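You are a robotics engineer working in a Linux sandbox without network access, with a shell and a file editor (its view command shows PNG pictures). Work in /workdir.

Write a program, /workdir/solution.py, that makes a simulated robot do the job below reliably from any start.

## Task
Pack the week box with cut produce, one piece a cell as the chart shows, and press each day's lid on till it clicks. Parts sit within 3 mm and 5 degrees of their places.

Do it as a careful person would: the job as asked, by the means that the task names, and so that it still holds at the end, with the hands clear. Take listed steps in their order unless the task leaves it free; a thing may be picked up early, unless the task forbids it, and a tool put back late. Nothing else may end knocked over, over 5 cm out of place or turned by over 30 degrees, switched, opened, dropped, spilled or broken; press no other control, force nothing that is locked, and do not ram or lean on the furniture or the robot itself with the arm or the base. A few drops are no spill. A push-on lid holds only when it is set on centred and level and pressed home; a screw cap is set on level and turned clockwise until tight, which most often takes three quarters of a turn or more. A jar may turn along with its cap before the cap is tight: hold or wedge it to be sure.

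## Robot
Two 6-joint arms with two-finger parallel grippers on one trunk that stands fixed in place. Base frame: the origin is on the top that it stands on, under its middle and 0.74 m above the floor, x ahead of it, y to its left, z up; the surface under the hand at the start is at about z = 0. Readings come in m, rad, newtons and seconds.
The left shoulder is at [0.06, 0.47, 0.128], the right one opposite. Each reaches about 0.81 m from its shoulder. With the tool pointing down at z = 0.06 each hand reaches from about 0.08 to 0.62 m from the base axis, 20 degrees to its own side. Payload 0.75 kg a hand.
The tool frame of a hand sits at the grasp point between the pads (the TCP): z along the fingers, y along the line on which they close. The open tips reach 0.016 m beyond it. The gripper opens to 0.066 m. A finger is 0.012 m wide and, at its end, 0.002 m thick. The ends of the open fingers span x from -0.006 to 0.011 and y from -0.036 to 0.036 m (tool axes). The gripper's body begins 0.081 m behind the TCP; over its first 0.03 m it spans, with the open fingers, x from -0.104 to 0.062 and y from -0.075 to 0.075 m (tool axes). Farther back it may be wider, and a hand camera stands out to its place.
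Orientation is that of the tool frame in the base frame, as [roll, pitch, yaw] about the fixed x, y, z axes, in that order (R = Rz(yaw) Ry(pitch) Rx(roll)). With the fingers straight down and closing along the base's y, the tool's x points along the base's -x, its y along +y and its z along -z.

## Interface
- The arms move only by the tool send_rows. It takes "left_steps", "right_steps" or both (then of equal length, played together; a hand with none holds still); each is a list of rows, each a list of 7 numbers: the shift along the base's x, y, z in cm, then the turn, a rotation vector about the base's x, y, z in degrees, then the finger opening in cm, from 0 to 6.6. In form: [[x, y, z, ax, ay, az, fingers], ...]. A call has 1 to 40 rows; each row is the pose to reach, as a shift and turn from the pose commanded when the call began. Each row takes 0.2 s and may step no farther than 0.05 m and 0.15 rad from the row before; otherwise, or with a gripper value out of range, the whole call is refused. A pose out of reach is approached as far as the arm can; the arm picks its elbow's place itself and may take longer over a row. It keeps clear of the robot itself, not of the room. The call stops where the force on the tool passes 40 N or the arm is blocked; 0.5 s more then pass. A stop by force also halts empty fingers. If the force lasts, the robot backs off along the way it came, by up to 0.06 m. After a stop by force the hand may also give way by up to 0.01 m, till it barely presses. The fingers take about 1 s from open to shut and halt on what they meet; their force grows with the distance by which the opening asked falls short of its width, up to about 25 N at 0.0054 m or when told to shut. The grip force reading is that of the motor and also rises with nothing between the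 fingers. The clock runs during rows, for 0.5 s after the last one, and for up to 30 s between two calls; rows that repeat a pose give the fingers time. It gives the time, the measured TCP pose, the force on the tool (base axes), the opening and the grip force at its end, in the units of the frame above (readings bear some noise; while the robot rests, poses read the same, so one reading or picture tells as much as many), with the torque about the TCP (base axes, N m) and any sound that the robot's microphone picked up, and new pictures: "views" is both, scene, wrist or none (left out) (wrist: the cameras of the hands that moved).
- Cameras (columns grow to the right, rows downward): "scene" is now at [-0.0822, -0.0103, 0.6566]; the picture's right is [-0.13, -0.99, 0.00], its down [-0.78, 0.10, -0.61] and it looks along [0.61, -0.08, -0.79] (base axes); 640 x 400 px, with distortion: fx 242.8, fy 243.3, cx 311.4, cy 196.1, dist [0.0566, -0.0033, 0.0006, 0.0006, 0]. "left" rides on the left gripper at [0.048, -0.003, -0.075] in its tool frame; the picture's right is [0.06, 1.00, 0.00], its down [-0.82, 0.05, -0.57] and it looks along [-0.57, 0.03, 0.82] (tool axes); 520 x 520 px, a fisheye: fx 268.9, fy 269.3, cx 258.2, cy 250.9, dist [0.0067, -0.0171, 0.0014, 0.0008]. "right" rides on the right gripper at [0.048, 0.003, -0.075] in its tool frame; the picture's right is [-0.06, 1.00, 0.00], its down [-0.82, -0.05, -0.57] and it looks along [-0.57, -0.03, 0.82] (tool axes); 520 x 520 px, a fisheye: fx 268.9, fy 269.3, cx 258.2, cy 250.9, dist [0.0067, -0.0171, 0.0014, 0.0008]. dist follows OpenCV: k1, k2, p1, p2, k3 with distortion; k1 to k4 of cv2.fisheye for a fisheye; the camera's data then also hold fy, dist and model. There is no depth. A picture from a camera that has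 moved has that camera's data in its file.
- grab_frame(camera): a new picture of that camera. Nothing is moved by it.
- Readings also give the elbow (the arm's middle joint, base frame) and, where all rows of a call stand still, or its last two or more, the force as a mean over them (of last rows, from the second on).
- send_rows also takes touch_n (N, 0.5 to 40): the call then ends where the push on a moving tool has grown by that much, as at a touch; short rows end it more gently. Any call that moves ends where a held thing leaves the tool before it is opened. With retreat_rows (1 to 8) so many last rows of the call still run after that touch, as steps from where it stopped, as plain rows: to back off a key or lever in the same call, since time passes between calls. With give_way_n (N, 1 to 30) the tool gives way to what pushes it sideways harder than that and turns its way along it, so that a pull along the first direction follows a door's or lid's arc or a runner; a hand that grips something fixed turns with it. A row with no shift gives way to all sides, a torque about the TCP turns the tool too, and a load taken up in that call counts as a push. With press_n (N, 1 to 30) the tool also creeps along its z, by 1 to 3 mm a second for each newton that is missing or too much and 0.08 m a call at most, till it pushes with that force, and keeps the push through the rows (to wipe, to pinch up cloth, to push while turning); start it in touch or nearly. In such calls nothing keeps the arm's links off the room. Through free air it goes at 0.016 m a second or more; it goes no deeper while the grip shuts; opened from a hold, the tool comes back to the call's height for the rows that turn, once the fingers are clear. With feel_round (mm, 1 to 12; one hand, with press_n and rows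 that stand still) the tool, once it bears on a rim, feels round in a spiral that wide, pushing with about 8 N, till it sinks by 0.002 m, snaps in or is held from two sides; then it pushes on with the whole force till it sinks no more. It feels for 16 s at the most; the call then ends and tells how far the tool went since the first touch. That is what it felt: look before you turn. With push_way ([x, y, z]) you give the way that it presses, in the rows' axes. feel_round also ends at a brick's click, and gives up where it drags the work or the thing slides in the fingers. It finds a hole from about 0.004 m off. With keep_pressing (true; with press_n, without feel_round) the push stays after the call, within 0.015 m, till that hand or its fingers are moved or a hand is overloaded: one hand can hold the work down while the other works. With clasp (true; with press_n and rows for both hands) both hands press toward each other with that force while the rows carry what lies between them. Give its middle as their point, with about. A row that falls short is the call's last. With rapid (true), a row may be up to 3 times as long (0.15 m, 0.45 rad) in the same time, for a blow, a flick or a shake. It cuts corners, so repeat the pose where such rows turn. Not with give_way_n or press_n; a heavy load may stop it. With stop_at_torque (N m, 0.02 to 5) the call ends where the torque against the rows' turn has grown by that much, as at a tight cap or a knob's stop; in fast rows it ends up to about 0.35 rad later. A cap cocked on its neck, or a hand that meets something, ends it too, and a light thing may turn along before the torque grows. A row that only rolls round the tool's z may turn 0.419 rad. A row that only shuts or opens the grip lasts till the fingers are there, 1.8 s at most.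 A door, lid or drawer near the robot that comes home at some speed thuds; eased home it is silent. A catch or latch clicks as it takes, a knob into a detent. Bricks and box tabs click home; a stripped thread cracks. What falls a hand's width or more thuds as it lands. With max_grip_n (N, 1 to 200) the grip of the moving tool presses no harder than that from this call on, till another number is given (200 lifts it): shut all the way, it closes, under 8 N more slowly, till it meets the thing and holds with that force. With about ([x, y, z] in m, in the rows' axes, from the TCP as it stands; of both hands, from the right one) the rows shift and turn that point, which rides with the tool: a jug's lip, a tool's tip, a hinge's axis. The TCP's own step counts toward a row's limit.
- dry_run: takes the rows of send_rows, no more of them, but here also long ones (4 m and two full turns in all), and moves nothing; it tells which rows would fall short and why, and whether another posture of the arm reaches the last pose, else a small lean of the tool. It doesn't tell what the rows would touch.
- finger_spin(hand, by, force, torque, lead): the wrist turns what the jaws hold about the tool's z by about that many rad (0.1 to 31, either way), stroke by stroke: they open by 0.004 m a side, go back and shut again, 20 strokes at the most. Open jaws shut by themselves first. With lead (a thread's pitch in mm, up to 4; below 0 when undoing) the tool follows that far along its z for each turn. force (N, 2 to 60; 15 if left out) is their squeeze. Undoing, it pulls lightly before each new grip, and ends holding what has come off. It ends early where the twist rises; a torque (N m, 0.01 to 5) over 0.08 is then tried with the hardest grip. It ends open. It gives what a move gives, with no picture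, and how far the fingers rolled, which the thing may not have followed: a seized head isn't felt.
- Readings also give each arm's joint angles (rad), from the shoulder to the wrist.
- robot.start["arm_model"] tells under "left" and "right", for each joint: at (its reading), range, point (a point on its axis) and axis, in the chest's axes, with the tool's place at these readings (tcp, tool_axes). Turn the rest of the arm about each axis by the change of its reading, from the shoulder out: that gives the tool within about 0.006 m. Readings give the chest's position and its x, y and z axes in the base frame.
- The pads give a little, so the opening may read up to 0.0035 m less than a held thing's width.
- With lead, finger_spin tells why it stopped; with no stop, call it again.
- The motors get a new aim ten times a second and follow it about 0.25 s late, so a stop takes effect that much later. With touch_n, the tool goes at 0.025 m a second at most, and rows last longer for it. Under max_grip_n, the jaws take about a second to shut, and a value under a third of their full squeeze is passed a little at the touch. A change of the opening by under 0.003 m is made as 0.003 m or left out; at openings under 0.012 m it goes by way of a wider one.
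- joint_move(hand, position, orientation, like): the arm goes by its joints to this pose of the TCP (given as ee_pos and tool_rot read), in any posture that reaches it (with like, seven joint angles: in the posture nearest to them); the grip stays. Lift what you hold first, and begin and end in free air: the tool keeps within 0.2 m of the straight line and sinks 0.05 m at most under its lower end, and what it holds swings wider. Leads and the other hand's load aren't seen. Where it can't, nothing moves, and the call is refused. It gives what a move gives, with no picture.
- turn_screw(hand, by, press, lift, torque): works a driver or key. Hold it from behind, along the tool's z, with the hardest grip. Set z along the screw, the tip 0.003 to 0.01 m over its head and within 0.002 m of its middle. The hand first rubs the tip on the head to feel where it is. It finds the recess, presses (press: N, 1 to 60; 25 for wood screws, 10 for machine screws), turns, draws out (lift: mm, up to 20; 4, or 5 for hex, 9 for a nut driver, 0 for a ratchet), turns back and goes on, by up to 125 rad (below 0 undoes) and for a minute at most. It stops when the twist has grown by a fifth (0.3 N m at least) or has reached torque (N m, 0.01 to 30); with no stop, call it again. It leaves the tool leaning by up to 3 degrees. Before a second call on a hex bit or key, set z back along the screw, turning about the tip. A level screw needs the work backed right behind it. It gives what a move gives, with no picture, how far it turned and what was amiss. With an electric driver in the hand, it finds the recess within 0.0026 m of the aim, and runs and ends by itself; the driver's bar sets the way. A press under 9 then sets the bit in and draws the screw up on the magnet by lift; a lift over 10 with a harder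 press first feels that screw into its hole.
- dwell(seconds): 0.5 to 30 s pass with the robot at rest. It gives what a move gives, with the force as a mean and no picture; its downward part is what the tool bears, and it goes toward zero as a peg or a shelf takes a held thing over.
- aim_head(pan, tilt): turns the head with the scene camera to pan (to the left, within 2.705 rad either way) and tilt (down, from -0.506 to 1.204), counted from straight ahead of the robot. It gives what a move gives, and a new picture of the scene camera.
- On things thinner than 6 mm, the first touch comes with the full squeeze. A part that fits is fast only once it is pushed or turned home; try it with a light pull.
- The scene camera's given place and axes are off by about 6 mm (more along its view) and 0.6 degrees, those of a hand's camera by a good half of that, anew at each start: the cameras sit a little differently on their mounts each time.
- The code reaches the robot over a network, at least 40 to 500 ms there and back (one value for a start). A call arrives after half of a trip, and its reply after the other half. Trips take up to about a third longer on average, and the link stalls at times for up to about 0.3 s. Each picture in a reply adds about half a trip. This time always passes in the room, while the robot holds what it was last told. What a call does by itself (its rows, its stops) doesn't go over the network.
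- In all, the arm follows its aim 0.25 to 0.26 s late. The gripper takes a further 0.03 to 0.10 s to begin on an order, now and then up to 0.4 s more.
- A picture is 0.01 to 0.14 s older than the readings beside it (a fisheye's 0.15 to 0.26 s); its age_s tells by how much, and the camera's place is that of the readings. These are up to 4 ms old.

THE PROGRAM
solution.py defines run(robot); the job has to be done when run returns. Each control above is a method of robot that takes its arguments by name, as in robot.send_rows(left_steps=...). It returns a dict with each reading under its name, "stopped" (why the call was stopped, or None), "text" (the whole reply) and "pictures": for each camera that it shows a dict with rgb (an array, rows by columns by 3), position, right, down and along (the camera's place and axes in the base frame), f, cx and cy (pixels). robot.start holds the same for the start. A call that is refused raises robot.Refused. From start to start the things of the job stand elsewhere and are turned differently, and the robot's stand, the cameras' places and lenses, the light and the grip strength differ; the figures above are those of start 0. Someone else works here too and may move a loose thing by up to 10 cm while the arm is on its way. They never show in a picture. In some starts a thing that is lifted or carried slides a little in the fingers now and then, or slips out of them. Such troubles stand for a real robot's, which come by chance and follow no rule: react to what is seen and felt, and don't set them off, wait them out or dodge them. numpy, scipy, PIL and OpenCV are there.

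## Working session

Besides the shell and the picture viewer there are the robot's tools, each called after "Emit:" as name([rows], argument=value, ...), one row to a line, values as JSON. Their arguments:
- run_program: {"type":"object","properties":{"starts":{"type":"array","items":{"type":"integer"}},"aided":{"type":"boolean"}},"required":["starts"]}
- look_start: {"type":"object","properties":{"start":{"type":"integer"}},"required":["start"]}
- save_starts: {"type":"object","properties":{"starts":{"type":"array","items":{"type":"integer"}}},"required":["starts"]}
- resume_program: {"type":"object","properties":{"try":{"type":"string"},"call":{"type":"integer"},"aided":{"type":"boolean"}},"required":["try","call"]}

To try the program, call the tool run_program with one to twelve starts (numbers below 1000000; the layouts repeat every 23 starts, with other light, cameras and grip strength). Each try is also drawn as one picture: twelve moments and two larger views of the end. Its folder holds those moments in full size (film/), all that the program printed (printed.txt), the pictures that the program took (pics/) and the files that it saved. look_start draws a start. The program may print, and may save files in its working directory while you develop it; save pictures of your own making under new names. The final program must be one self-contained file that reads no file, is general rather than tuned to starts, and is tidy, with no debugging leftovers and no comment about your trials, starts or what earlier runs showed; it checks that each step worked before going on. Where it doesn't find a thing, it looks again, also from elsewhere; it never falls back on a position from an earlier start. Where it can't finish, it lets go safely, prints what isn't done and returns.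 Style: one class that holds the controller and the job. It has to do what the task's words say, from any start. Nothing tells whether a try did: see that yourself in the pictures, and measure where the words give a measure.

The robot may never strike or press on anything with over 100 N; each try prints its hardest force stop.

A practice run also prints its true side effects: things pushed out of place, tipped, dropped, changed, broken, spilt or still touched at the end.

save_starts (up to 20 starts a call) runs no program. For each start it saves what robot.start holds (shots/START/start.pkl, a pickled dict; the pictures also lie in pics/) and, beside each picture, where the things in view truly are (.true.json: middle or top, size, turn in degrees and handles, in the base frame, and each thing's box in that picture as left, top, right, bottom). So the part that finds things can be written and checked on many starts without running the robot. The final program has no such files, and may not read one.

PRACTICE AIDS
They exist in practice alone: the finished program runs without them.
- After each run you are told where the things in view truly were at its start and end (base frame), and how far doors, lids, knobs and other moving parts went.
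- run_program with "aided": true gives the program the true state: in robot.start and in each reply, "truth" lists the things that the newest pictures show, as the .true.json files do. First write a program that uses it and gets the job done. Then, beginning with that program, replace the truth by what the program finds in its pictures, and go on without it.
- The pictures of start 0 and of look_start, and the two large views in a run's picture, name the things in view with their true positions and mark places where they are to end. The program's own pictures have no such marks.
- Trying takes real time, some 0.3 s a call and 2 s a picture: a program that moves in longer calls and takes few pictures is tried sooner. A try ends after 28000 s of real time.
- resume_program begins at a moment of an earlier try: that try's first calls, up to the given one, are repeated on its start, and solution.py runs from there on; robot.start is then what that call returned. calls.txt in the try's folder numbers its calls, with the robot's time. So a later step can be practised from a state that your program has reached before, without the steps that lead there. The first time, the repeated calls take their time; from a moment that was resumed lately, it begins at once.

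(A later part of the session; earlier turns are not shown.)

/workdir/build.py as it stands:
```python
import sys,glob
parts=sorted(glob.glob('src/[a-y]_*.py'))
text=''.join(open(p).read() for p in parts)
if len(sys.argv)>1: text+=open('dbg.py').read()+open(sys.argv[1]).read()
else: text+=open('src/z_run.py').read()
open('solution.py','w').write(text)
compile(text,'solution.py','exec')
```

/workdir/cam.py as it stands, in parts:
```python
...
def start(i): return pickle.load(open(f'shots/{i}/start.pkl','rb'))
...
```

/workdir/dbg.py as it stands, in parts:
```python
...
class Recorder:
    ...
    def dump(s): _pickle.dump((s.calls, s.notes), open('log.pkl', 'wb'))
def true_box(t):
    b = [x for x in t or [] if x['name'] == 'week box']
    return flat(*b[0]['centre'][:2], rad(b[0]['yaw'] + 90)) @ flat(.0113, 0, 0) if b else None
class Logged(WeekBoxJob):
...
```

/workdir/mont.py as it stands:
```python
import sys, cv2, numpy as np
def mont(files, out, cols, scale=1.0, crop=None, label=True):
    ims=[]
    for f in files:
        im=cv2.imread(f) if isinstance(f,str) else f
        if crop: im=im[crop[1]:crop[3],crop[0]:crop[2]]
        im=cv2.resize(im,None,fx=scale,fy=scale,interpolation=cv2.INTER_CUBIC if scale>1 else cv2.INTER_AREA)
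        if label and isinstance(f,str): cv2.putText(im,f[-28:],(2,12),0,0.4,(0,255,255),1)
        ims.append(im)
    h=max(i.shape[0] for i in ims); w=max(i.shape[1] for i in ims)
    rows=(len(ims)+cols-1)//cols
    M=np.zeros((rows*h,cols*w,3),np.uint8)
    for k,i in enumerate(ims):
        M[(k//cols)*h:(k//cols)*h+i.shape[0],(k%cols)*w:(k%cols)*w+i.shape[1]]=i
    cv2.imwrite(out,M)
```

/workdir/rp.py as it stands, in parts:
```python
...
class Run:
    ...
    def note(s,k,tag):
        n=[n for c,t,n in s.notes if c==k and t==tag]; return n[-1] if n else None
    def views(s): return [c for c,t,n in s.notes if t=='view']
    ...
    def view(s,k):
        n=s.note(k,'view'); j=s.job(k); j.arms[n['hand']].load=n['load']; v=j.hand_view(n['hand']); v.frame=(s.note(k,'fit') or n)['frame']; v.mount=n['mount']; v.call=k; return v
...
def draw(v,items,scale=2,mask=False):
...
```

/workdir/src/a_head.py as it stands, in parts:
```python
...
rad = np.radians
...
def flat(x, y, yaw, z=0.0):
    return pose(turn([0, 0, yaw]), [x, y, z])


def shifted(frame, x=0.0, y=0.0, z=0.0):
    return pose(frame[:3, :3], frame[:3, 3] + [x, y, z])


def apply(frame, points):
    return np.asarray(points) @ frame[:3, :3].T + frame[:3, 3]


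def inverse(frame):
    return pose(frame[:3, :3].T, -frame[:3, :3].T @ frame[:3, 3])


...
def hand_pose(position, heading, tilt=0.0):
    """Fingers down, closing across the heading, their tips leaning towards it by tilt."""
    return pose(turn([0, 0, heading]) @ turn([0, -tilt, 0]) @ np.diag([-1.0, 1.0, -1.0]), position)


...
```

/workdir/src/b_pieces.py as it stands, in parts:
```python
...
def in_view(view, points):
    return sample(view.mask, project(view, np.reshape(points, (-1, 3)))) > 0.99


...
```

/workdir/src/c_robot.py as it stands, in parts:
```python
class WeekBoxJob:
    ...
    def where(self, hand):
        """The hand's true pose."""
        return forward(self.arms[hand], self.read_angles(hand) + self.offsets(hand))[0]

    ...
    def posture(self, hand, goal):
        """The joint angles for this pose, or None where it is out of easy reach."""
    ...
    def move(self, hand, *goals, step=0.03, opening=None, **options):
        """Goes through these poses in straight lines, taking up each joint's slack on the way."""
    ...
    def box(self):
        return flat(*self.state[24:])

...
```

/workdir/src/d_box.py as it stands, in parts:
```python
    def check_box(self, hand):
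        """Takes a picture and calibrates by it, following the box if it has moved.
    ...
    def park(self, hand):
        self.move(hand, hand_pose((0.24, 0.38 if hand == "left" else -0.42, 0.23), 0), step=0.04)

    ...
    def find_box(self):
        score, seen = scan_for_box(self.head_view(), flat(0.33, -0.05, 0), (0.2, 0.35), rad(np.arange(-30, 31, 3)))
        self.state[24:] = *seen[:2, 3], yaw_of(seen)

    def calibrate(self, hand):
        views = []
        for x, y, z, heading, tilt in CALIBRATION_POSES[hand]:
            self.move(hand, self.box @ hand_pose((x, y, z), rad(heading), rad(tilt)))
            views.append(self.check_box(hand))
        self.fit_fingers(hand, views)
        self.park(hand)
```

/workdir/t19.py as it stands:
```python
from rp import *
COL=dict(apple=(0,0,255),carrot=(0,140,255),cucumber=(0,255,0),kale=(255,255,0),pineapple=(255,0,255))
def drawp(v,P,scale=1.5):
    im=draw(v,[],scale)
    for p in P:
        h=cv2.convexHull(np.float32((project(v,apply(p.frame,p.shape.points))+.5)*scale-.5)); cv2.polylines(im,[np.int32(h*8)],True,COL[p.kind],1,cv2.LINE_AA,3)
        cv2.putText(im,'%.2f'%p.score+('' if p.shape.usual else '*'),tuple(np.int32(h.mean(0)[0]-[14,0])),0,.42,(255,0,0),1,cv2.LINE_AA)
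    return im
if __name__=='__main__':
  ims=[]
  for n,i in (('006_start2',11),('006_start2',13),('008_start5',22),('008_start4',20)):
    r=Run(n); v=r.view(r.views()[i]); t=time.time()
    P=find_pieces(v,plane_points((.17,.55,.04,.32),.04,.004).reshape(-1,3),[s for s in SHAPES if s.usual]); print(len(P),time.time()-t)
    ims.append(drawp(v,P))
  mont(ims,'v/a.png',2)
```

View /workdir/v/a.png

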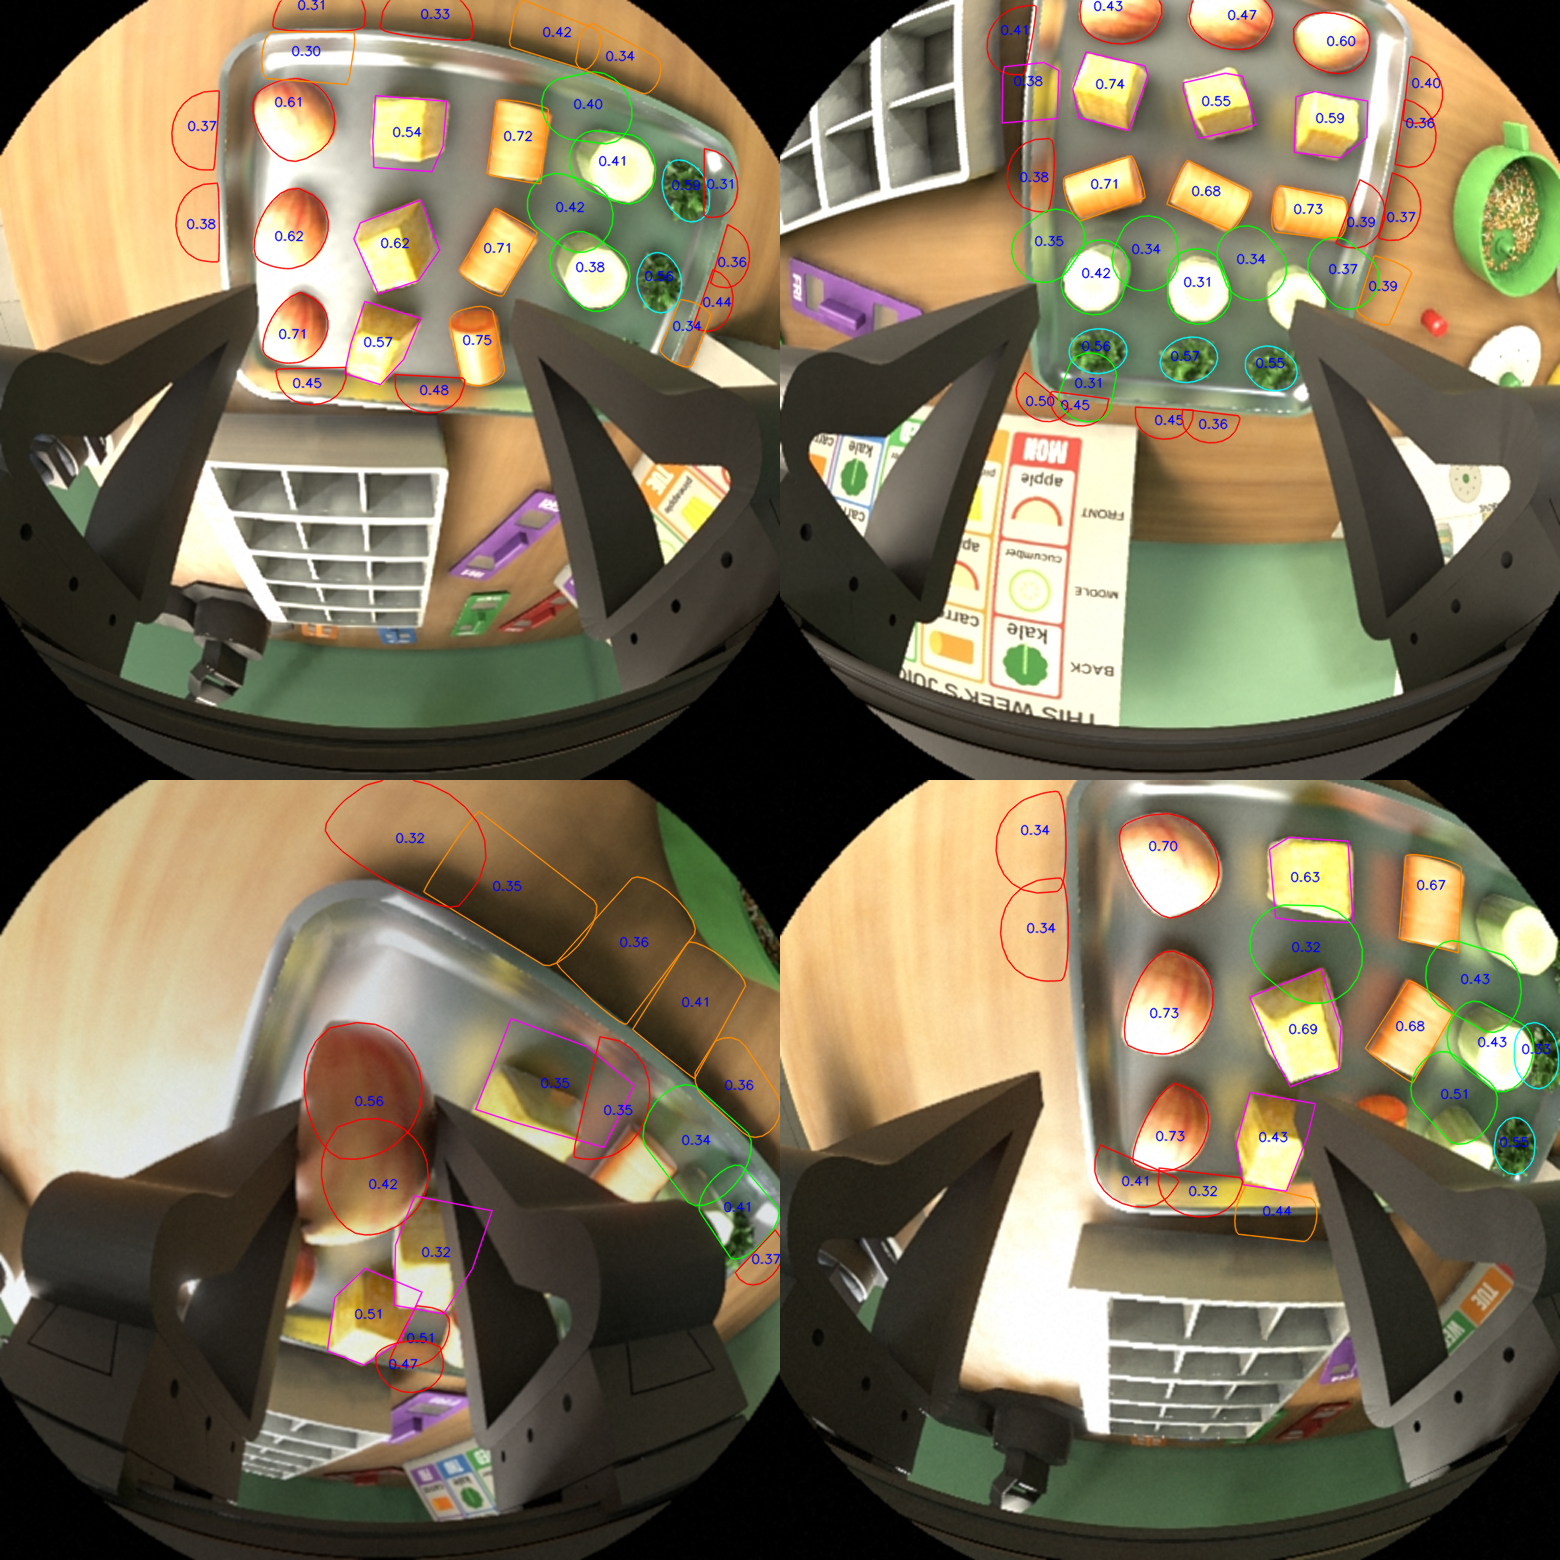

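```bash
cd /workdir && cat > e4.py <<'EOF'
def run(robot):
    np.set_printoptions(suppress=True,linewidth=200)
    R=Recorder(robot); j=Logged(R); T=robot.start['truth']; rng=np.random.default_rng(int(abs(robot.start['left_ee_pos'][0])*1e4))
    try:
        j.park('left'); j.park('right'); j.find_box()
        j.calibrate('right'); j.calibrate('left')
        C=j.box@inverse(true_box(T)); P=[t for t in T if t['name']!='week box']
        c=np.mean([t['centre'] for t in P],0)
        for dx,dy,z,h,tl in ((0,0,.24,-90,0),(.02,0,.24,0,-5),(0,-.03,.2,-45,-10)):
            j.move('left',hand_pose((c[0]+dx,c[1]+dy,z),rad(h),rad(tl))); j.check_box('left')
        for n in ('apple','pine','carrot','cucu','kale'):
            Q=[t for t in P if t['name'].startswith(n)]
            for t in [Q[i] for i in rng.permutation(len(Q))[:2]]:
                g=hand_pose((*apply(C,t['centre'])[:2],.075),rad(t['yaw']+(90 if n=='pine' else 0)),rad(rng.choice([0,0,10])))
                if j.posture('left',g) is None: continue
                j.move('left',g); j.check_box('left')
        j.move('left',shifted(j.where('left'),z=.05)); j.park('left')
        t=min(P,key=lambda t:np.linalg.norm(np.array(t['centre'][:2])-[.06,-.47]))
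        for tl in (10,15,20,25,30,35):
            g=hand_pose((*apply(C,t['centre'])[:2],.085),rad(75),rad(tl))
            if j.posture('right',g) is not None: j.move('right',shifted(g,y=-.1,z=.05),g); j.check_box('right'); j.move('right',shifted(g,y=-.1,z=.05)); print('right tilt',tl); break
        for p,h in (((.45,-.15,.2),0),((.5,-.44,.2),0),((.32,-.44,.22),0)):
            j.move('right',hand_pose(p,rad(h),0)); j.check_box('right')
        print([ '%.2f/%.0f'%(n['share'],n['surprise']) for c,t,n in R.notes if t=='fit'],len([1 for c,t,n in R.notes if t=='view']), ((j.box-true_box(T))[:2,3]*1000).round())
    except Exception: _tb.print_exc()
    finally: R.dump()
EOF
python3 build.py e4.py
```

```text
(no output)
```

Emit:
run_program(starts=[6,7,8,9,10,11,12,13,14,15,16,17], aided=true)

```text
start 6: the program ran to its end; ended at 148 s after 62 calls; force stops 0; side effects: none; picture: runs/009_start6/film.png
truly, at the start (base frame, m): week box middle [0.343, -0.16, 0.03], turned -92.0 degrees; kale floret middle [0.51, 0.248, 0.023], turned -85.0 degrees; cucumber round middle [0.444, 0.248, 0.024], turned -69.0 degrees; apple wedge middle [0.252, 0.248, 0.018], turned -68.0 degrees; carrot stub middle [0.381, 0.246, 0.019], turned -89.0 degrees; apple wedge middle [0.253, 0.174, 0.018], turned -108.0 degrees; pineapple cube middle [0.319, 0.245, 0.025], turned -89.0 degrees; pineapple cube middle [0.318, 0.174, 0.025], turned -66.0 degrees; kale floret middle [0.51, 0.176, 0.023], turned -91.0 degrees; cucumber round middle [0.446, 0.176, 0.024], turned -103.0 degrees; apple wedge middle [0.255, 0.103, 0.018], turned -109.0 degrees; carrot stub middle [0.381, 0.175, 0.019], turned -111.0 degrees; kale floret middle [0.51, 0.103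, 0.023], turned -108.0 degrees; cucumber round middle [0.445, 0.103, 0.024], turned -70.0 degrees; pineapple cube middle [0.316, 0.105, 0.025], turned -105.0 degrees; carrot stub middle [0.382, 0.105, 0.019], turned -70.0 degrees
truly, at the end (base frame, m): week box middle [0.343, -0.16, 0.03], turned -92.0 degrees; kale floret middle [0.51, 0.248, 0.023], turned -85.0 degrees; cucumber round middle [0.444, 0.248, 0.024], turned -69.0 degrees; apple wedge middle [0.252, 0.248, 0.018], turned -68.0 degrees; carrot stub middle [0.381, 0.246, 0.019], turned -89.0 degrees; apple wedge middle [0.253, 0.174, 0.018], turned -108.0 degrees; pineapple cube middle [0.319, 0.245, 0.025], turned -89.0 degrees; pineapple cube middle [0.318, 0.174, 0.025], turned -66.0 degrees; kale floret middle [0.51, 0.176, 0.023], turned -91.0 degrees; cucumber round middle [0.446, 0.176, 0.024], turned -103.0 degrees; apple wedge middle [0.255, 0.103, 0.018], turned -109.0 degrees; carrot stub middle [0.381, 0.175, 0.019], turned -111.0 degrees; kale floret middle [0.51, 0.103, 0.023], turned -108.0 degrees; cucumber round middle [0.445, 0.103, 0.024], turned -70.0 degrees; pineapple cube middle [0.316, 0.105, 0.025], turned -105.0 degrees; carrot stub middle [0.382, 0.105, 0.019], turned -70.0 degrees
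right tilt 15
['0.90/0', '0.92/2', '0.83/1', '0.90/2', '0.81/1', '0.83/2', '0.90/2', '0.89/2', '0.95/2', '0.88/1', '0.79/1', '0.85/4', '1.00/1', '0.92/0', '0.70/1', '0.58/1', '0.74/1', '0.90/2', '0.91/1', '0.76/1', '0.62/1', '0.90/3', '0.75/5'] 27 [-2. -1.]

start 7: the program ran to its end; ended at 145 s after 64 calls; force stops 0; side effects: none; picture: runs/009_start7/film.png
truly, at the start (base frame, m): week box middle [0.296, -0.159, 0.03], turned -95.0 degrees; kale floret middle [0.417, 0.23, 0.023], turned -89.0 degrees; cucumber round middle [0.352, 0.235, 0.024], turned -73.0 degrees; apple wedge middle [0.161, 0.25, 0.018], turned -72.0 degrees; carrot stub middle [0.289, 0.238, 0.019], turned -94.0 degrees; apple wedge middle [0.156, 0.177, 0.018], turned -113.0 degrees; pineapple cube middle [0.227, 0.242, 0.025], turned -94.0 degrees; pineapple cube middle [0.22, 0.171, 0.025], turned -70.0 degrees; kale floret middle [0.412, 0.159, 0.023], turned -95.0 degrees; cucumber round middle [0.348, 0.163, 0.024], turned -108.0 degrees; apple wedge middle [0.152, 0.106, 0.018], turned -113.0 degrees; carrot stub middle [0.283, 0.168, 0.019], turned -115.0 degrees; kale floret middle [0.406, 0.085, 0.023], turned -112.0 degrees; cucumber round middle [0.341, 0.091, 0.024], turned -74.0 degrees; pineapple cube middle [0.213, 0.103, 0.025], turned -109.0 degrees; carrot stub middle [0.279, 0.098, 0.019], turned -74.0 degrees
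truly, at the end (base frame, m): week box middle [0.296, -0.159, 0.03], turned -95.0 degrees; kale floret middle [0.417, 0.23, 0.023], turned -89.0 degrees; cucumber round middle [0.352, 0.235, 0.024], turned -73.0 degrees; apple wedge middle [0.161, 0.25, 0.018], turned -72.0 degrees; carrot stub middle [0.289, 0.238, 0.019], turned -94.0 degrees; apple wedge middle [0.156, 0.177, 0.018], turned -113.0 degrees; pineapple cube middle [0.227, 0.242, 0.025], turned -94.0 degrees; pineapple cube middle [0.22, 0.171, 0.025], turned -70.0 degrees; kale floret middle [0.412, 0.159, 0.023], turned -95.0 degrees; cucumber round middle [0.348, 0.163, 0.024], turned -108.0 degrees; apple wedge middle [0.152, 0.106, 0.018], turned -113.0 degrees; carrot stub middle [0.283, 0.168, 0.019], turned -115.0 degrees; kale floret middle [0.406, 0.085, 0.023], turned -112.0 degrees; cucumber round middle [0.341, 0.091, 0.024], turned -74.0 degrees; pineapple cube middle [0.213, 0.103, 0.025], turned -109.0 degrees; carrot stub middle [0.279, 0.098, 0.019], turned -74.0 degrees
right tilt 10
['0.90/2', '0.84/3', '0.85/1', '0.88/2', '0.93/0', '0.89/1', '0.86/3', '0.85/2', '0.85/3', '0.92/1', '0.74/3', '0.84/2', '0.87/1', '0.73/0', '0.62/4', '0.81/2', '0.73/0', '0.61/1', '0.68/1', '0.64/3', '0.74/2', '0.83/1', '0.92/2', '0.87/7'] 28 [4. 3.]

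start 8: the program ran to its end; ended at 133 s after 64 calls; force stops 0; side effects: none; picture: runs/009_start8/film.png
truly, at the start (base frame, m): week box middle [0.295, -0.142, 0.03], turned -92.0 degrees; kale floret middle [0.479, 0.258, 0.023], turned -81.0 degrees; cucumber round middle [0.413, 0.254, 0.024], turned -65.0 degrees; apple wedge middle [0.222, 0.242, 0.018], turned -64.0 degrees; carrot stub middle [0.351, 0.248, 0.019], turned -86.0 degrees; apple wedge middle [0.227, 0.168, 0.018], turned -104.0 degrees; pineapple cube middle [0.288, 0.243, 0.025], turned -86.0 degrees; pineapple cube middle [0.292, 0.172, 0.025], turned -62.0 degrees; kale floret middle [0.483, 0.187, 0.023], turned -87.0 degrees; cucumber round middle [0.42, 0.182, 0.024], turned -100.0 degrees; apple wedge middle [0.234, 0.097, 0.018], turned -105.0 degrees; carrot stub middle [0.355, 0.177, 0.019], turned -107.0 degrees; kale floret middle [0.488, 0.113, 0.023], turned -104.0 degrees; cucumber round middle [0.423, 0.11, 0.024], turned -66.0 degrees; pineapple cube middle [0.294, 0.103, 0.025], turned -101.0 degrees; carrot stub middle [0.36, 0.107, 0.019], turned -66.0 degrees
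truly, at the end (base frame, m): week box middle [0.295, -0.142, 0.03], turned -92.0 degrees; kale floret middle [0.479, 0.258, 0.023], turned -81.0 degrees; cucumber round middle [0.413, 0.254, 0.024], turned -65.0 degrees; apple wedge middle [0.222, 0.242, 0.018], turned -64.0 degrees; carrot stub middle [0.351, 0.248, 0.019], turned -86.0 degrees; apple wedge middle [0.227, 0.168, 0.018], turned -104.0 degrees; pineapple cube middle [0.288, 0.243, 0.025], turned -86.0 degrees; pineapple cube middle [0.292, 0.172, 0.025], turned -62.0 degrees; kale floret middle [0.483, 0.187, 0.023], turned -87.0 degrees; cucumber round middle [0.42, 0.182, 0.024], turned -100.0 degrees; apple wedge middle [0.234, 0.097, 0.018], turned -105.0 degrees; carrot stub middle [0.355, 0.177, 0.019], turned -107.0 degrees; kale floret middle [0.488, 0.113, 0.023], turned -104.0 degrees; cucumber round middle [0.423, 0.11, 0.024], turned -66.0 degrees; pineapple cube middle [0.294, 0.103, 0.025], turned -101.0 degrees; carrot stub middle [0.36, 0.107, 0.019], turned -66.0 degrees
right tilt 10
['0.89/0', '0.87/3', '0.87/2', '0.89/1', '0.84/2', '0.84/4', '0.93/1', '0.85/2', '0.90/1', '0.74/1', '0.79/2', '0.85/3', '1.00/1', '0.95/0', '0.76/3', '0.60/4', '0.78/1', '0.71/1', '0.81/1', '0.92/0', '0.93/2', '0.74/9'] 28 [1. 2.]

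start 9: the program ran to its end; ended at 35 s after 16 calls; force stops 0; side effects: none; picture: runs/009_start9/film.png
truly, at the start (base frame, m): week box middle [0.334, -0.258, 0.03], turned -87.0 degrees; kale floret middle [0.478, 0.153, 0.023], turned -87.0 degrees; cucumber round middle [0.412, 0.155, 0.024], turned -70.0 degrees; apple wedge middle [0.22, 0.161, 0.018], turned -69.0 degrees; carrot stub middle [0.349, 0.154, 0.019], turned -91.0 degrees; apple wedge middle [0.219, 0.087, 0.018], turned -110.0 degrees; pineapple cube middle [0.286, 0.156, 0.025], turned -91.0 degrees; pineapple cube middle [0.284, 0.085, 0.025], turned -68.0 degrees; kale floret middle [0.476, 0.081, 0.023], turned -93.0 degrees; cucumber round middle [0.412, 0.083, 0.024], turned -105.0 degrees; apple wedge middle [0.219, 0.016, 0.018], turned -110.0 degrees; carrot stub middle [0.347, 0.084, 0.019], turned -113.0 degrees; kale floret middle [0.473, 0.008, 0.023], turned -109.0 degrees; cucumber round middle [0.408, 0.01, 0.024], turned -72.0 degrees; pineapple cube middle [0.279, 0.016, 0.025], turned -107.0 degrees; carrot stub middle [0.345, 0.014, 0.019], turned -71.0 degrees
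truly, at the end (base frame, m): week box middle [0.334, -0.258, 0.03], turned -87.0 degrees; kale floret middle [0.478, 0.153, 0.023], turned -87.0 degrees; cucumber round middle [0.412, 0.155, 0.024], turned -70.0 degrees; apple wedge middle [0.22, 0.161, 0.018], turned -69.0 degrees; carrot stub middle [0.349, 0.154, 0.019], turned -91.0 degrees; apple wedge middle [0.219, 0.087, 0.018], turned -110.0 degrees; pineapple cube middle [0.286, 0.156, 0.025], turned -91.0 degrees; pineapple cube middle [0.284, 0.085, 0.025], turned -68.0 degrees; kale floret middle [0.476, 0.081, 0.023], turned -93.0 degrees; cucumber round middle [0.412, 0.083, 0.024], turned -105.0 degrees; apple wedge middle [0.219, 0.016, 0.018], turned -110.0 degrees; carrot stub middle [0.347, 0.084, 0.019], turned -113.0 degrees; kale floret middle [0.473, 0.008, 0.023], turned -109.0 degrees; cucumber round middle [0.408, 0.01, 0.024], turned -72.0 degrees; pineapple cube middle [0.279, 0.016, 0.025], turned -107.0 degrees; carrot stub middle [0.345, 0.014, 0.019], turned -71.0 degrees
Traceback (most recent call last):
  File "solution.py", line 837, in run
    j.calibrate('right'); j.calibrate('left')
                          ~~~~~~~~~~~^^^^^^^^
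  File "solution.py", line 795, in calibrate
    self.move(hand, self.box @ hand_pose((x, y, z), rad(heading), rad(tilt)))
    ~~~~~~~~~^^^^^^^^^^^^^^^^^^^^^^^^^^^^^^^^^^^^^^^^^^^^^^^^^^^^^^^^^^^^^^^^
  File "solution.py", line 653, in move
    raise GiveUp(f"the {hand} hand can't reach {goal[:3, 3].round(3)}")
<run_path>.GiveUp: the left hand can't reach [ 0.331 -0.1    0.2  ]

start 10: the program ran to its end; ended at 137 s after 64 calls; force stops 0; side effects: none; picture: runs/009_start10/film.png
truly, at the start (base frame, m): week box middle [0.272, -0.164, 0.03], turned -90.0 degrees; kale floret middle [0.471, 0.263, 0.023], turned -79.0 degrees; cucumber round middle [0.406, 0.257, 0.024], turned -63.0 degrees; apple wedge middle [0.215, 0.237, 0.018], turned -62.0 degrees; carrot stub middle [0.343, 0.248, 0.019], turned -84.0 degrees; apple wedge middle [0.223, 0.164, 0.018], turned -102.0 degrees; pineapple cube middle [0.281, 0.241, 0.025], turned -84.0 degrees; pineapple cube middle [0.287, 0.17, 0.025], turned -60.0 degrees; kale floret middle [0.478, 0.192, 0.023], turned -85.0 degrees; cucumber round middle [0.415, 0.185, 0.024], turned -98.0 degrees; apple wedge middle [0.232, 0.093, 0.018], turned -103.0 degrees; carrot stub middle [0.35, 0.178, 0.019], turned -105.0 degrees; kale floret middle [0.485, 0.118, 0.023], turned -102.0 degrees; cucumber round middle [0.42, 0.113, 0.024], turned -64.0 degrees; pineapple cube middle [0.292, 0.102, 0.025], turned -99.0 degrees; carrot stub middle [0.358, 0.108, 0.019], turned -64.0 degrees
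truly, at the end (base frame, m): week box middle [0.272, -0.164, 0.03], turned -90.0 degrees; kale floret middle [0.471, 0.263, 0.023], turned -79.0 degrees; cucumber round middle [0.406, 0.257, 0.024], turned -63.0 degrees; apple wedge middle [0.215, 0.237, 0.018], turned -62.0 degrees; carrot stub middle [0.343, 0.248, 0.019], turned -84.0 degrees; apple wedge middle [0.223, 0.164, 0.018], turned -102.0 degrees; pineapple cube middle [0.281, 0.241, 0.025], turned -84.0 degrees; pineapple cube middle [0.287, 0.17, 0.025], turned -60.0 degrees; kale floret middle [0.478, 0.192, 0.023], turned -85.0 degrees; cucumber round middle [0.415, 0.185, 0.024], turned -98.0 degrees; apple wedge middle [0.232, 0.093, 0.018], turned -103.0 degrees; carrot stub middle [0.35, 0.178, 0.019], turned -105.0 degrees; kale floret middle [0.485, 0.118, 0.023], turned -102.0 degrees; cucumber round middle [0.42, 0.113, 0.024], turned -64.0 degrees; pineapple cube middle [0.292, 0.102, 0.025], turned -99.0 degrees; carrot stub middle [0.358, 0.108, 0.019], turned -64.0 degrees
right tilt 10
['0.88/2', '0.91/3', '0.82/1', '0.86/2', '0.77/1', '0.81/4', '0.94/1', '0.86/1', '0.86/4', '0.91/1', '0.76/3', '0.88/18', '0.93/10', '0.91/1', '0.64/12', '0.79/6', '0.73/2', '0.84/1', '0.79/4', '0.81/2', '0.92/5', '0.84/7'] 28 [-10.   2.]

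start 11: the program ran to its end; ended at 144 s after 64 calls; force stops 0; side effects: none; picture: runs/009_start11/film.png
truly, at the start (base frame, m): week box middle [0.297, -0.157, 0.03], turned -88.0 degrees; kale floret middle [0.408, 0.259, 0.023], turned -82.0 degrees; cucumber round middle [0.343, 0.257, 0.024], turned -66.0 degrees; apple wedge middle [0.151, 0.248, 0.018], turned -65.0 degrees; carrot stub middle [0.28, 0.252, 0.019], turned -87.0 degrees; apple wedge middle [0.155, 0.175, 0.018], turned -105.0 degrees; pineapple cube middle [0.217, 0.248, 0.025], turned -87.0 degrees; pineapple cube middle [0.22, 0.177, 0.025], turned -63.0 degrees; kale floret middle [0.411, 0.188, 0.023], turned -88.0 degrees; cucumber round middle [0.348, 0.185, 0.024], turned -101.0 degrees; apple wedge middle [0.16, 0.103, 0.018], turned -106.0 degrees; carrot stub middle [0.282, 0.181, 0.019], turned -108.0 degrees; kale floret middle [0.414, 0.114, 0.023], turned -105.0 degrees; cucumber round middle [0.349, 0.112, 0.024], turned -67.0 degrees; pineapple cube middle [0.221, 0.108, 0.025], turned -102.0 degrees; carrot stub middle [0.286, 0.111, 0.019], turned -67.0 degrees
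truly, at the end (base frame, m): week box middle [0.297, -0.157, 0.03], turned -88.0 degrees; kale floret middle [0.408, 0.259, 0.023], turned -82.0 degrees; cucumber round middle [0.343, 0.257, 0.024], turned -66.0 degrees; apple wedge middle [0.151, 0.248, 0.018], turned -65.0 degrees; carrot stub middle [0.28, 0.252, 0.019], turned -87.0 degrees; apple wedge middle [0.155, 0.175, 0.018], turned -105.0 degrees; pineapple cube middle [0.217, 0.248, 0.025], turned -87.0 degrees; pineapple cube middle [0.22, 0.177, 0.025], turned -63.0 degrees; kale floret middle [0.411, 0.188, 0.023], turned -88.0 degrees; cucumber round middle [0.348, 0.185, 0.024], turned -101.0 degrees; apple wedge middle [0.16, 0.103, 0.018], turned -106.0 degrees; carrot stub middle [0.282, 0.181, 0.019], turned -108.0 degrees; kale floret middle [0.414, 0.114, 0.023], turned -105.0 degrees; cucumber round middle [0.349, 0.112, 0.024], turned -67.0 degrees; pineapple cube middle [0.221, 0.108, 0.025], turned -102.0 degrees; carrot stub middle [0.286, 0.111, 0.019], turned -67.0 degrees
right tilt 10
['0.54/3', '0.89/1', '0.90/4', '0.93/1', '0.98/2', '0.94/2', '0.88/5', '0.75/2', '0.69/4', '0.83/4', '0.89/1', '0.81/1', '0.75/0', '0.59/1', '0.55/1', '0.57/1', '0.67/1', '0.78/2', '0.79/2', '0.96/5', '0.96/8'] 28 [ 2. -1.]

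start 12: the program ran to its end; ended at 134 s after 64 calls; force stops 0; side effects: none; picture: runs/009_start12/film.png
truly, at the start (base frame, m): week box middle [0.313, -0.145, 0.03], turned -96.0 degrees; kale floret middle [0.449, 0.242, 0.023], turned -86.0 degrees; cucumber round middle [0.384, 0.243, 0.024], turned -69.0 degrees; apple wedge middle [0.192, 0.246, 0.018], turned -68.0 degrees; carrot stub middle [0.321, 0.242, 0.019], turned -90.0 degrees; apple wedge middle [0.191, 0.172, 0.018], turned -109.0 degrees; pineapple cube middle [0.258, 0.242, 0.025], turned -90.0 degrees; pineapple cube middle [0.256, 0.171, 0.025], turned -67.0 degrees; kale floret middle [0.449, 0.171, 0.023], turned -92.0 degrees; cucumber round middle [0.385, 0.171, 0.024], turned -104.0 degrees; apple wedge middle [0.193, 0.101, 0.018], turned -109.0 degrees; carrot stub middle [0.319, 0.171, 0.019], turned -112.0 degrees; kale floret middle [0.447, 0.097, 0.023], turned -108.0 degrees; cucumber round middle [0.382, 0.099, 0.024], turned -71.0 degrees; pineapple cube middle [0.253, 0.102, 0.025], turned -106.0 degrees; carrot stub middle [0.319, 0.101, 0.019], turned -71.0 degrees
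truly, at the end (base frame, m): week box middle [0.313, -0.145, 0.03], turned -96.0 degrees; kale floret middle [0.449, 0.242, 0.023], turned -86.0 degrees; cucumber round middle [0.384, 0.243, 0.024], turned -69.0 degrees; apple wedge middle [0.192, 0.246, 0.018], turned -68.0 degrees; carrot stub middle [0.321, 0.242, 0.019], turned -90.0 degrees; apple wedge middle [0.191, 0.172, 0.018], turned -109.0 degrees; pineapple cube middle [0.258, 0.242, 0.025], turned -90.0 degrees; pineapple cube middle [0.256, 0.171, 0.025], turned -67.0 degrees; kale floret middle [0.449, 0.171, 0.023], turned -92.0 degrees; cucumber round middle [0.385, 0.171, 0.024], turned -104.0 degrees; apple wedge middle [0.193, 0.101, 0.018], turned -109.0 degrees; carrot stub middle [0.319, 0.171, 0.019], turned -112.0 degrees; kale floret middle [0.447, 0.097, 0.023], turned -108.0 degrees; cucumber round middle [0.382, 0.099, 0.024], turned -71.0 degrees; pineapple cube middle [0.253, 0.102, 0.025], turned -106.0 degrees; carrot stub middle [0.319, 0.101, 0.019], turned -71.0 degrees
right tilt 10
['0.92/1', '0.93/1', '0.87/1', '0.92/1', '0.86/1', '0.85/1', '0.97/3', '0.91/2', '0.98/3', '0.96/1', '0.82/2', '0.91/7', '0.99/2', '1.00/1', '0.76/2', '0.92/1', '0.69/1', '0.88/0', '0.62/1', '0.87/0', '0.83/1', '0.79/1', '0.92/2', '0.79/8'] 28 [7. 3.]

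start 13: the program ran to its end; ended at 131 s after 64 calls; force stops 0; side effects: none; picture: runs/009_start13/film.png
truly, at the start (base frame, m): week box middle [0.305, -0.156, 0.03], turned -86.0 degrees; kale floret middle [0.467, 0.232, 0.023], turned -87.0 degrees; cucumber round middle [0.402, 0.235, 0.024], turned -71.0 degrees; apple wedge middle [0.21, 0.242, 0.018], turned -70.0 degrees; carrot stub middle [0.339, 0.235, 0.019], turned -91.0 degrees; apple wedge middle [0.208, 0.168, 0.018], turned -110.0 degrees; pineapple cube middle [0.276, 0.236, 0.025], turned -91.0 degrees; pineapple cube middle [0.273, 0.165, 0.025], turned -68.0 degrees; kale floret middle [0.465, 0.161, 0.023], turned -93.0 degrees; cucumber round middle [0.401, 0.163, 0.024], turned -105.0 degrees; apple wedge middle [0.208, 0.097, 0.018], turned -111.0 degrees; carrot stub middle [0.336, 0.165, 0.019], turned -113.0 degrees; kale floret middle [0.462, 0.087, 0.023], turned -110.0 degrees; cucumber round middle [0.397, 0.091, 0.024], turned -72.0 degrees; pineapple cube middle [0.269, 0.097, 0.025], turned -107.0 degrees; carrot stub middle [0.334, 0.094, 0.019], turned -72.0 degrees
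truly, at the end (base frame, m): week box middle [0.305, -0.156, 0.03], turned -86.0 degrees; kale floret middle [0.467, 0.232, 0.023], turned -87.0 degrees; cucumber round middle [0.402, 0.235, 0.024], turned -71.0 degrees; apple wedge middle [0.21, 0.242, 0.018], turned -70.0 degrees; carrot stub middle [0.339, 0.235, 0.019], turned -91.0 degrees; apple wedge middle [0.208, 0.168, 0.018], turned -110.0 degrees; pineapple cube middle [0.276, 0.236, 0.025], turned -91.0 degrees; pineapple cube middle [0.273, 0.165, 0.025], turned -68.0 degrees; kale floret middle [0.465, 0.161, 0.023], turned -93.0 degrees; cucumber round middle [0.401, 0.163, 0.024], turned -105.0 degrees; apple wedge middle [0.208, 0.097, 0.018], turned -111.0 degrees; carrot stub middle [0.336, 0.165, 0.019], turned -113.0 degrees; kale floret middle [0.462, 0.087, 0.023], turned -110.0 degrees; cucumber round middle [0.397, 0.091, 0.024], turned -72.0 degrees; pineapple cube middle [0.269, 0.097, 0.025], turned -107.0 degrees; carrot stub middle [0.334, 0.094, 0.019], turned -72.0 degrees
right tilt 10
['0.95/1', '0.90/2', '0.91/4', '0.96/3', '0.94/1', '0.90/2', '0.97/0', '0.94/0', '0.97/0', '0.97/1', '0.82/3', '0.91/2', '0.99/1', '0.93/1', '0.78/1', '0.70/1', '0.73/1', '0.88/0', '0.52/0', '0.79/1', '0.66/0', '0.87/0', '0.97/2', '0.94/5'] 28 [ 2. -2.]

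start 14: the program ran to its end; ended at 135 s after 64 calls; force stops 0; side effects: none; picture: runs/009_start14/film.png
truly, at the start (base frame, m): week box middle [0.292, -0.148, 0.03], turned -81.0 degrees; kale floret middle [0.484, 0.261, 0.023], turned -82.0 degrees; cucumber round middle [0.419, 0.258, 0.024], turned -66.0 degrees; apple wedge middle [0.227, 0.248, 0.018], turned -65.0 degrees; carrot stub middle [0.356, 0.252, 0.019], turned -87.0 degrees; apple wedge middle [0.231, 0.175, 0.018], turned -105.0 degrees; pineapple cube middle [0.293, 0.249, 0.025], turned -86.0 degrees; pineapple cube middle [0.296, 0.177, 0.025], turned -63.0 degrees; kale floret middle [0.488, 0.19, 0.023], turned -88.0 degrees; cucumber round middle [0.424, 0.186, 0.024], turned -100.0 degrees; apple wedge middle [0.237, 0.103, 0.018], turned -106.0 degrees; carrot stub middle [0.359, 0.182, 0.019], turned -108.0 degrees; kale floret middle [0.491, 0.116, 0.023], turned -105.0 degrees; cucumber round middle [0.426, 0.113, 0.024], turned -67.0 degrees; pineapple cube middle [0.298, 0.109, 0.025], turned -102.0 degrees; carrot stub middle [0.363, 0.112, 0.019], turned -67.0 degrees
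truly, at the end (base frame, m): week box middle [0.292, -0.148, 0.03], turned -81.0 degrees; kale floret middle [0.484, 0.261, 0.023], turned -82.0 degrees; cucumber round middle [0.419, 0.258, 0.024], turned -66.0 degrees; apple wedge middle [0.227, 0.248, 0.018], turned -65.0 degrees; carrot stub middle [0.356, 0.252, 0.019], turned -87.0 degrees; apple wedge middle [0.231, 0.175, 0.018], turned -105.0 degrees; pineapple cube middle [0.293, 0.249, 0.025], turned -86.0 degrees; pineapple cube middle [0.296, 0.177, 0.025], turned -63.0 degrees; kale floret middle [0.488, 0.19, 0.023], turned -88.0 degrees; cucumber round middle [0.424, 0.186, 0.024], turned -100.0 degrees; apple wedge middle [0.237, 0.103, 0.018], turned -106.0 degrees; carrot stub middle [0.359, 0.182, 0.019], turned -108.0 degrees; kale floret middle [0.491, 0.116, 0.023], turned -105.0 degrees; cucumber round middle [0.426, 0.113, 0.024], turned -67.0 degrees; pineapple cube middle [0.298, 0.109, 0.025], turned -102.0 degrees; carrot stub middle [0.363, 0.112, 0.019], turned -67.0 degrees
right tilt 15
['0.97/1', '0.92/4', '0.95/6', '0.96/3', '0.95/3', '0.91/14', '0.92/1', '0.89/1', '0.91/1', '0.86/0', '0.79/1', '0.88/1', '1.00/0', '0.72/0', '0.76/2', '0.66/2', '0.73/1', '0.73/1', '0.78/0', '0.84/0', '0.77/1', '0.95/10', '0.98/26'] 28 [-0.  1.]

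start 15: the program ran to its end; ended at 130 s after 64 calls; force stops 0; side effects: none; picture: runs/009_start15/film.png
truly, at the start (base frame, m): week box middle [0.265, -0.146, 0.03], turned -85.0 degrees; kale floret middle [0.502, 0.256, 0.023], turned -88.0 degrees; cucumber round middle [0.437, 0.26, 0.024], turned -71.0 degrees; apple wedge middle [0.245, 0.269, 0.018], turned -70.0 degrees; carrot stub middle [0.374, 0.26, 0.019], turned -92.0 degrees; apple wedge middle [0.242, 0.196, 0.018], turned -111.0 degrees; pineapple cube middle [0.311, 0.263, 0.025], turned -92.0 degrees; pineapple cube middle [0.307, 0.192, 0.025], turned -69.0 degrees; kale floret middle [0.499, 0.185, 0.023], turned -94.0 degrees; cucumber round middle [0.435, 0.187, 0.024], turned -106.0 degrees; apple wedge middle [0.241, 0.124, 0.018], turned -111.0 degrees; carrot stub middle [0.37, 0.19, 0.019], turned -114.0 degrees; kale floret middle [0.495, 0.111, 0.023], turned -110.0 degrees; cucumber round middle [0.43, 0.115, 0.024], turned -73.0 degrees; pineapple cube middle [0.302, 0.123, 0.025], turned -108.0 degrees; carrot stub middle [0.367, 0.12, 0.019], turned -72.0 degrees
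truly, at the end (base frame, m): week box middle [0.265, -0.146, 0.03], turned -85.0 degrees; kale floret middle [0.502, 0.256, 0.023], turned -88.0 degrees; cucumber round middle [0.437, 0.26, 0.024], turned -71.0 degrees; apple wedge middle [0.245, 0.269, 0.018], turned -70.0 degrees; carrot stub middle [0.374, 0.26, 0.019], turned -92.0 degrees; apple wedge middle [0.242, 0.196, 0.018], turned -111.0 degrees; pineapple cube middle [0.311, 0.263, 0.025], turned -92.0 degrees; pineapple cube middle [0.307, 0.192, 0.025], turned -69.0 degrees; kale floret middle [0.499, 0.185, 0.023], turned -94.0 degrees; cucumber round middle [0.435, 0.187, 0.024], turned -106.0 degrees; apple wedge middle [0.241, 0.124, 0.018], turned -111.0 degrees; carrot stub middle [0.37, 0.19, 0.019], turned -114.0 degrees; kale floret middle [0.495, 0.111, 0.023], turned -110.0 degrees; cucumber round middle [0.43, 0.115, 0.024], turned -73.0 degrees; pineapple cube middle [0.302, 0.123, 0.025], turned -108.0 degrees; carrot stub middle [0.367, 0.12, 0.019], turned -72.0 degrees
right tilt 20
['0.96/0', '0.94/2', '0.96/0', '0.94/0', '0.98/0', '0.96/1', '0.92/1', '0.87/1', '0.93/4', '0.95/1', '0.77/2', '0.91/2', '0.97/2', '0.93/1', '0.68/4', '0.65/3', '0.57/0', '0.74/1', '0.79/1', '0.82/3', '0.87/1', '1.00/1', '0.97/5'] 28 [-2. -1.]

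start 16: the program ran to its end; ended at 148 s after 64 calls; force stops 0; side effects: none; picture: runs/009_start16/film.png
truly, at the start (base frame, m): week box middle [0.306, -0.156, 0.03], turned -94.0 degrees; kale floret middle [0.457, 0.236, 0.023], turned -86.0 degrees; cucumber round middle [0.392, 0.238, 0.024], turned -70.0 degrees; apple wedge middle [0.2, 0.241, 0.018], turned -69.0 degrees; carrot stub middle [0.329, 0.237, 0.019], turned -90.0 degrees; apple wedge middle [0.199, 0.168, 0.018], turned -109.0 degrees; pineapple cube middle [0.266, 0.237, 0.025], turned -90.0 degrees; pineapple cube middle [0.264, 0.166, 0.025], turned -67.0 degrees; kale floret middle [0.456, 0.165, 0.023], turned -92.0 degrees; cucumber round middle [0.392, 0.166, 0.024], turned -104.0 degrees; apple wedge middle [0.2, 0.097, 0.018], turned -110.0 degrees; carrot stub middle [0.327, 0.167, 0.019], turned -112.0 degrees; kale floret middle [0.454, 0.091, 0.023], turned -109.0 degrees; cucumber round middle [0.39, 0.094, 0.024], turned -71.0 degrees; pineapple cube middle [0.261, 0.098, 0.025], turned -106.0 degrees; carrot stub middle [0.327, 0.096, 0.019], turned -71.0 degrees
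truly, at the end (base frame, m): week box middle [0.306, -0.156, 0.03], turned -94.0 degrees; kale floret middle [0.457, 0.236, 0.023], turned -86.0 degrees; cucumber round middle [0.392, 0.238, 0.024], turned -70.0 degrees; apple wedge middle [0.2, 0.241, 0.018], turned -69.0 degrees; carrot stub middle [0.329, 0.237, 0.019], turned -90.0 degrees; apple wedge middle [0.199, 0.168, 0.018], turned -109.0 degrees; pineapple cube middle [0.266, 0.237, 0.025], turned -90.0 degrees; pineapple cube middle [0.264, 0.166, 0.025], turned -67.0 degrees; kale floret middle [0.456, 0.165, 0.023], turned -92.0 degrees; cucumber round middle [0.392, 0.166, 0.024], turned -104.0 degrees; apple wedge middle [0.2, 0.097, 0.018], turned -110.0 degrees; carrot stub middle [0.327, 0.167, 0.019], turned -112.0 degrees; kale floret middle [0.454, 0.091, 0.023], turned -109.0 degrees; cucumber round middle [0.39, 0.094, 0.024], turned -71.0 degrees; pineapple cube middle [0.261, 0.098, 0.025], turned -106.0 degrees; carrot stub middle [0.327, 0.096, 0.019], turned -71.0 degrees
right tilt 10
['0.82/1', '0.89/2', '0.82/2', '0.88/1', '0.75/2', '0.81/5', '0.96/7', '0.93/3', '0.98/3', '0.93/4', '0.82/9', '0.92/7', '0.99/1', '0.98/0', '0.75/3', '0.70/2', '0.87/2', '0.72/2', '0.77/2', '0.52/0', '0.91/1', '0.90/1', '0.86/8', '0.63/34'] 28 [-3.  0.]

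start 17: the program ran to its end; ended at 146 s after 64 calls; force stops 0; side effects: none; picture: runs/009_start17/film.png
truly, at the start (base frame, m): week box middle [0.342, -0.153, 0.03], turned -88.0 degrees; kale floret middle [0.487, 0.228, 0.023], turned -86.0 degrees; cucumber round middle [0.421, 0.229, 0.024], turned -69.0 degrees; apple wedge middle [0.229, 0.231, 0.018], turned -68.0 degrees; carrot stub middle [0.358, 0.228, 0.019], turned -90.0 degrees; apple wedge middle [0.229, 0.158, 0.018], turned -109.0 degrees; pineapple cube middle [0.295, 0.228, 0.025], turned -90.0 degrees; pineapple cube middle [0.294, 0.157, 0.025], turned -67.0 degrees; kale floret middle [0.486, 0.157, 0.023], turned -91.0 degrees; cucumber round middle [0.422, 0.157, 0.024], turned -104.0 degrees; apple wedge middle [0.23, 0.086, 0.018], turned -109.0 degrees; carrot stub middle [0.357, 0.157, 0.019], turned -112.0 degrees; kale floret middle [0.485, 0.083, 0.023], turned -108.0 degrees; cucumber round middle [0.42, 0.085, 0.024], turned -71.0 degrees; pineapple cube middle [0.291, 0.088, 0.025], turned -106.0 degrees; carrot stub middle [0.357, 0.087, 0.019], turned -70.0 degrees
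truly, at the end (base frame, m): week box middle [0.342, -0.153, 0.03], turned -88.0 degrees; kale floret middle [0.487, 0.228, 0.023], turned -86.0 degrees; cucumber round middle [0.421, 0.229, 0.024], turned -69.0 degrees; apple wedge middle [0.229, 0.231, 0.018], turned -68.0 degrees; carrot stub middle [0.358, 0.228, 0.019], turned -90.0 degrees; apple wedge middle [0.229, 0.158, 0.018], turned -109.0 degrees; pineapple cube middle [0.295, 0.228, 0.025], turned -90.0 degrees; pineapple cube middle [0.294, 0.157, 0.025], turned -67.0 degrees; kale floret middle [0.486, 0.157, 0.023], turned -91.0 degrees; cucumber round middle [0.422, 0.157, 0.024], turned -104.0 degrees; apple wedge middle [0.23, 0.086, 0.018], turned -109.0 degrees; carrot stub middle [0.357, 0.157, 0.019], turned -112.0 degrees; kale floret middle [0.485, 0.083, 0.023], turned -108.0 degrees; cucumber round middle [0.42, 0.085, 0.024], turned -71.0 degrees; pineapple cube middle [0.291, 0.088, 0.025], turned -106.0 degrees; carrot stub middle [0.357, 0.087, 0.019], turned -70.0 degrees
right tilt 10
['0.88/1', '0.89/1', '0.88/3', '0.91/0', '0.90/1', '0.87/3', '0.92/4', '0.91/4', '0.73/10', '0.88/12', '0.92/2', '0.91/0', '0.72/12', '0.66/1', '0.96/3', '0.61/6', '0.80/1', '0.64/2', '0.80/0', '0.86/2', '0.82/2', '0.93/7', '0.95/22'] 28 [-2.  5.]
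```

```bash
cd /workdir && cat > ds.py <<'EOF'
from rp import *
from t19 import drawp
USUAL={s.kind:s for s in SHAPES if s.usual}
def truth_pieces(r,k,T=None):
    T=T or r.calls[0][2]['truth']; f=r.note(k,'fit'); B=flat(*f['state'][24:]) if f else r.note(k,'view')['box']; C=B@inverse(true_box(T)); out=[]
    for t in T:
        kind=t['name'].split()[0]
        if kind in USUAL: out.append(SimpleNamespace(kind=kind,shape=USUAL[kind],score=0,frame=C@flat(*t['centre'][:2],rad(t['yaw']+(90 if kind=='pineapple' else 0)),.004)))
    return out
def dataset(which=slice(11,25)):
    for n in (6,7,8,10,11,12,13,14,15,16,17):
        r=Run(f'009_start{n}'); ks=r.views()[:-3]
        for k in ks[which]:
            v=r.view(k); v.name=f'{n}/{k}'; yield v,truth_pieces(r,k)
def whole(v,p): return in_view(v,apply(p.frame,p.shape.points)).all()
if __name__=='__main__':
    ims=[]
    for v,T in dataset(slice(11,13)):
        im=draw(v,[],1)[:340,60:460]; cv2.putText(im,v.name,(5,15),0,.6,(255,0,0),2); ims.append(im)
    mont(ims,'v/a.png',5,.8)
EOF
python3 ds.py
```

```text
(no output)
```

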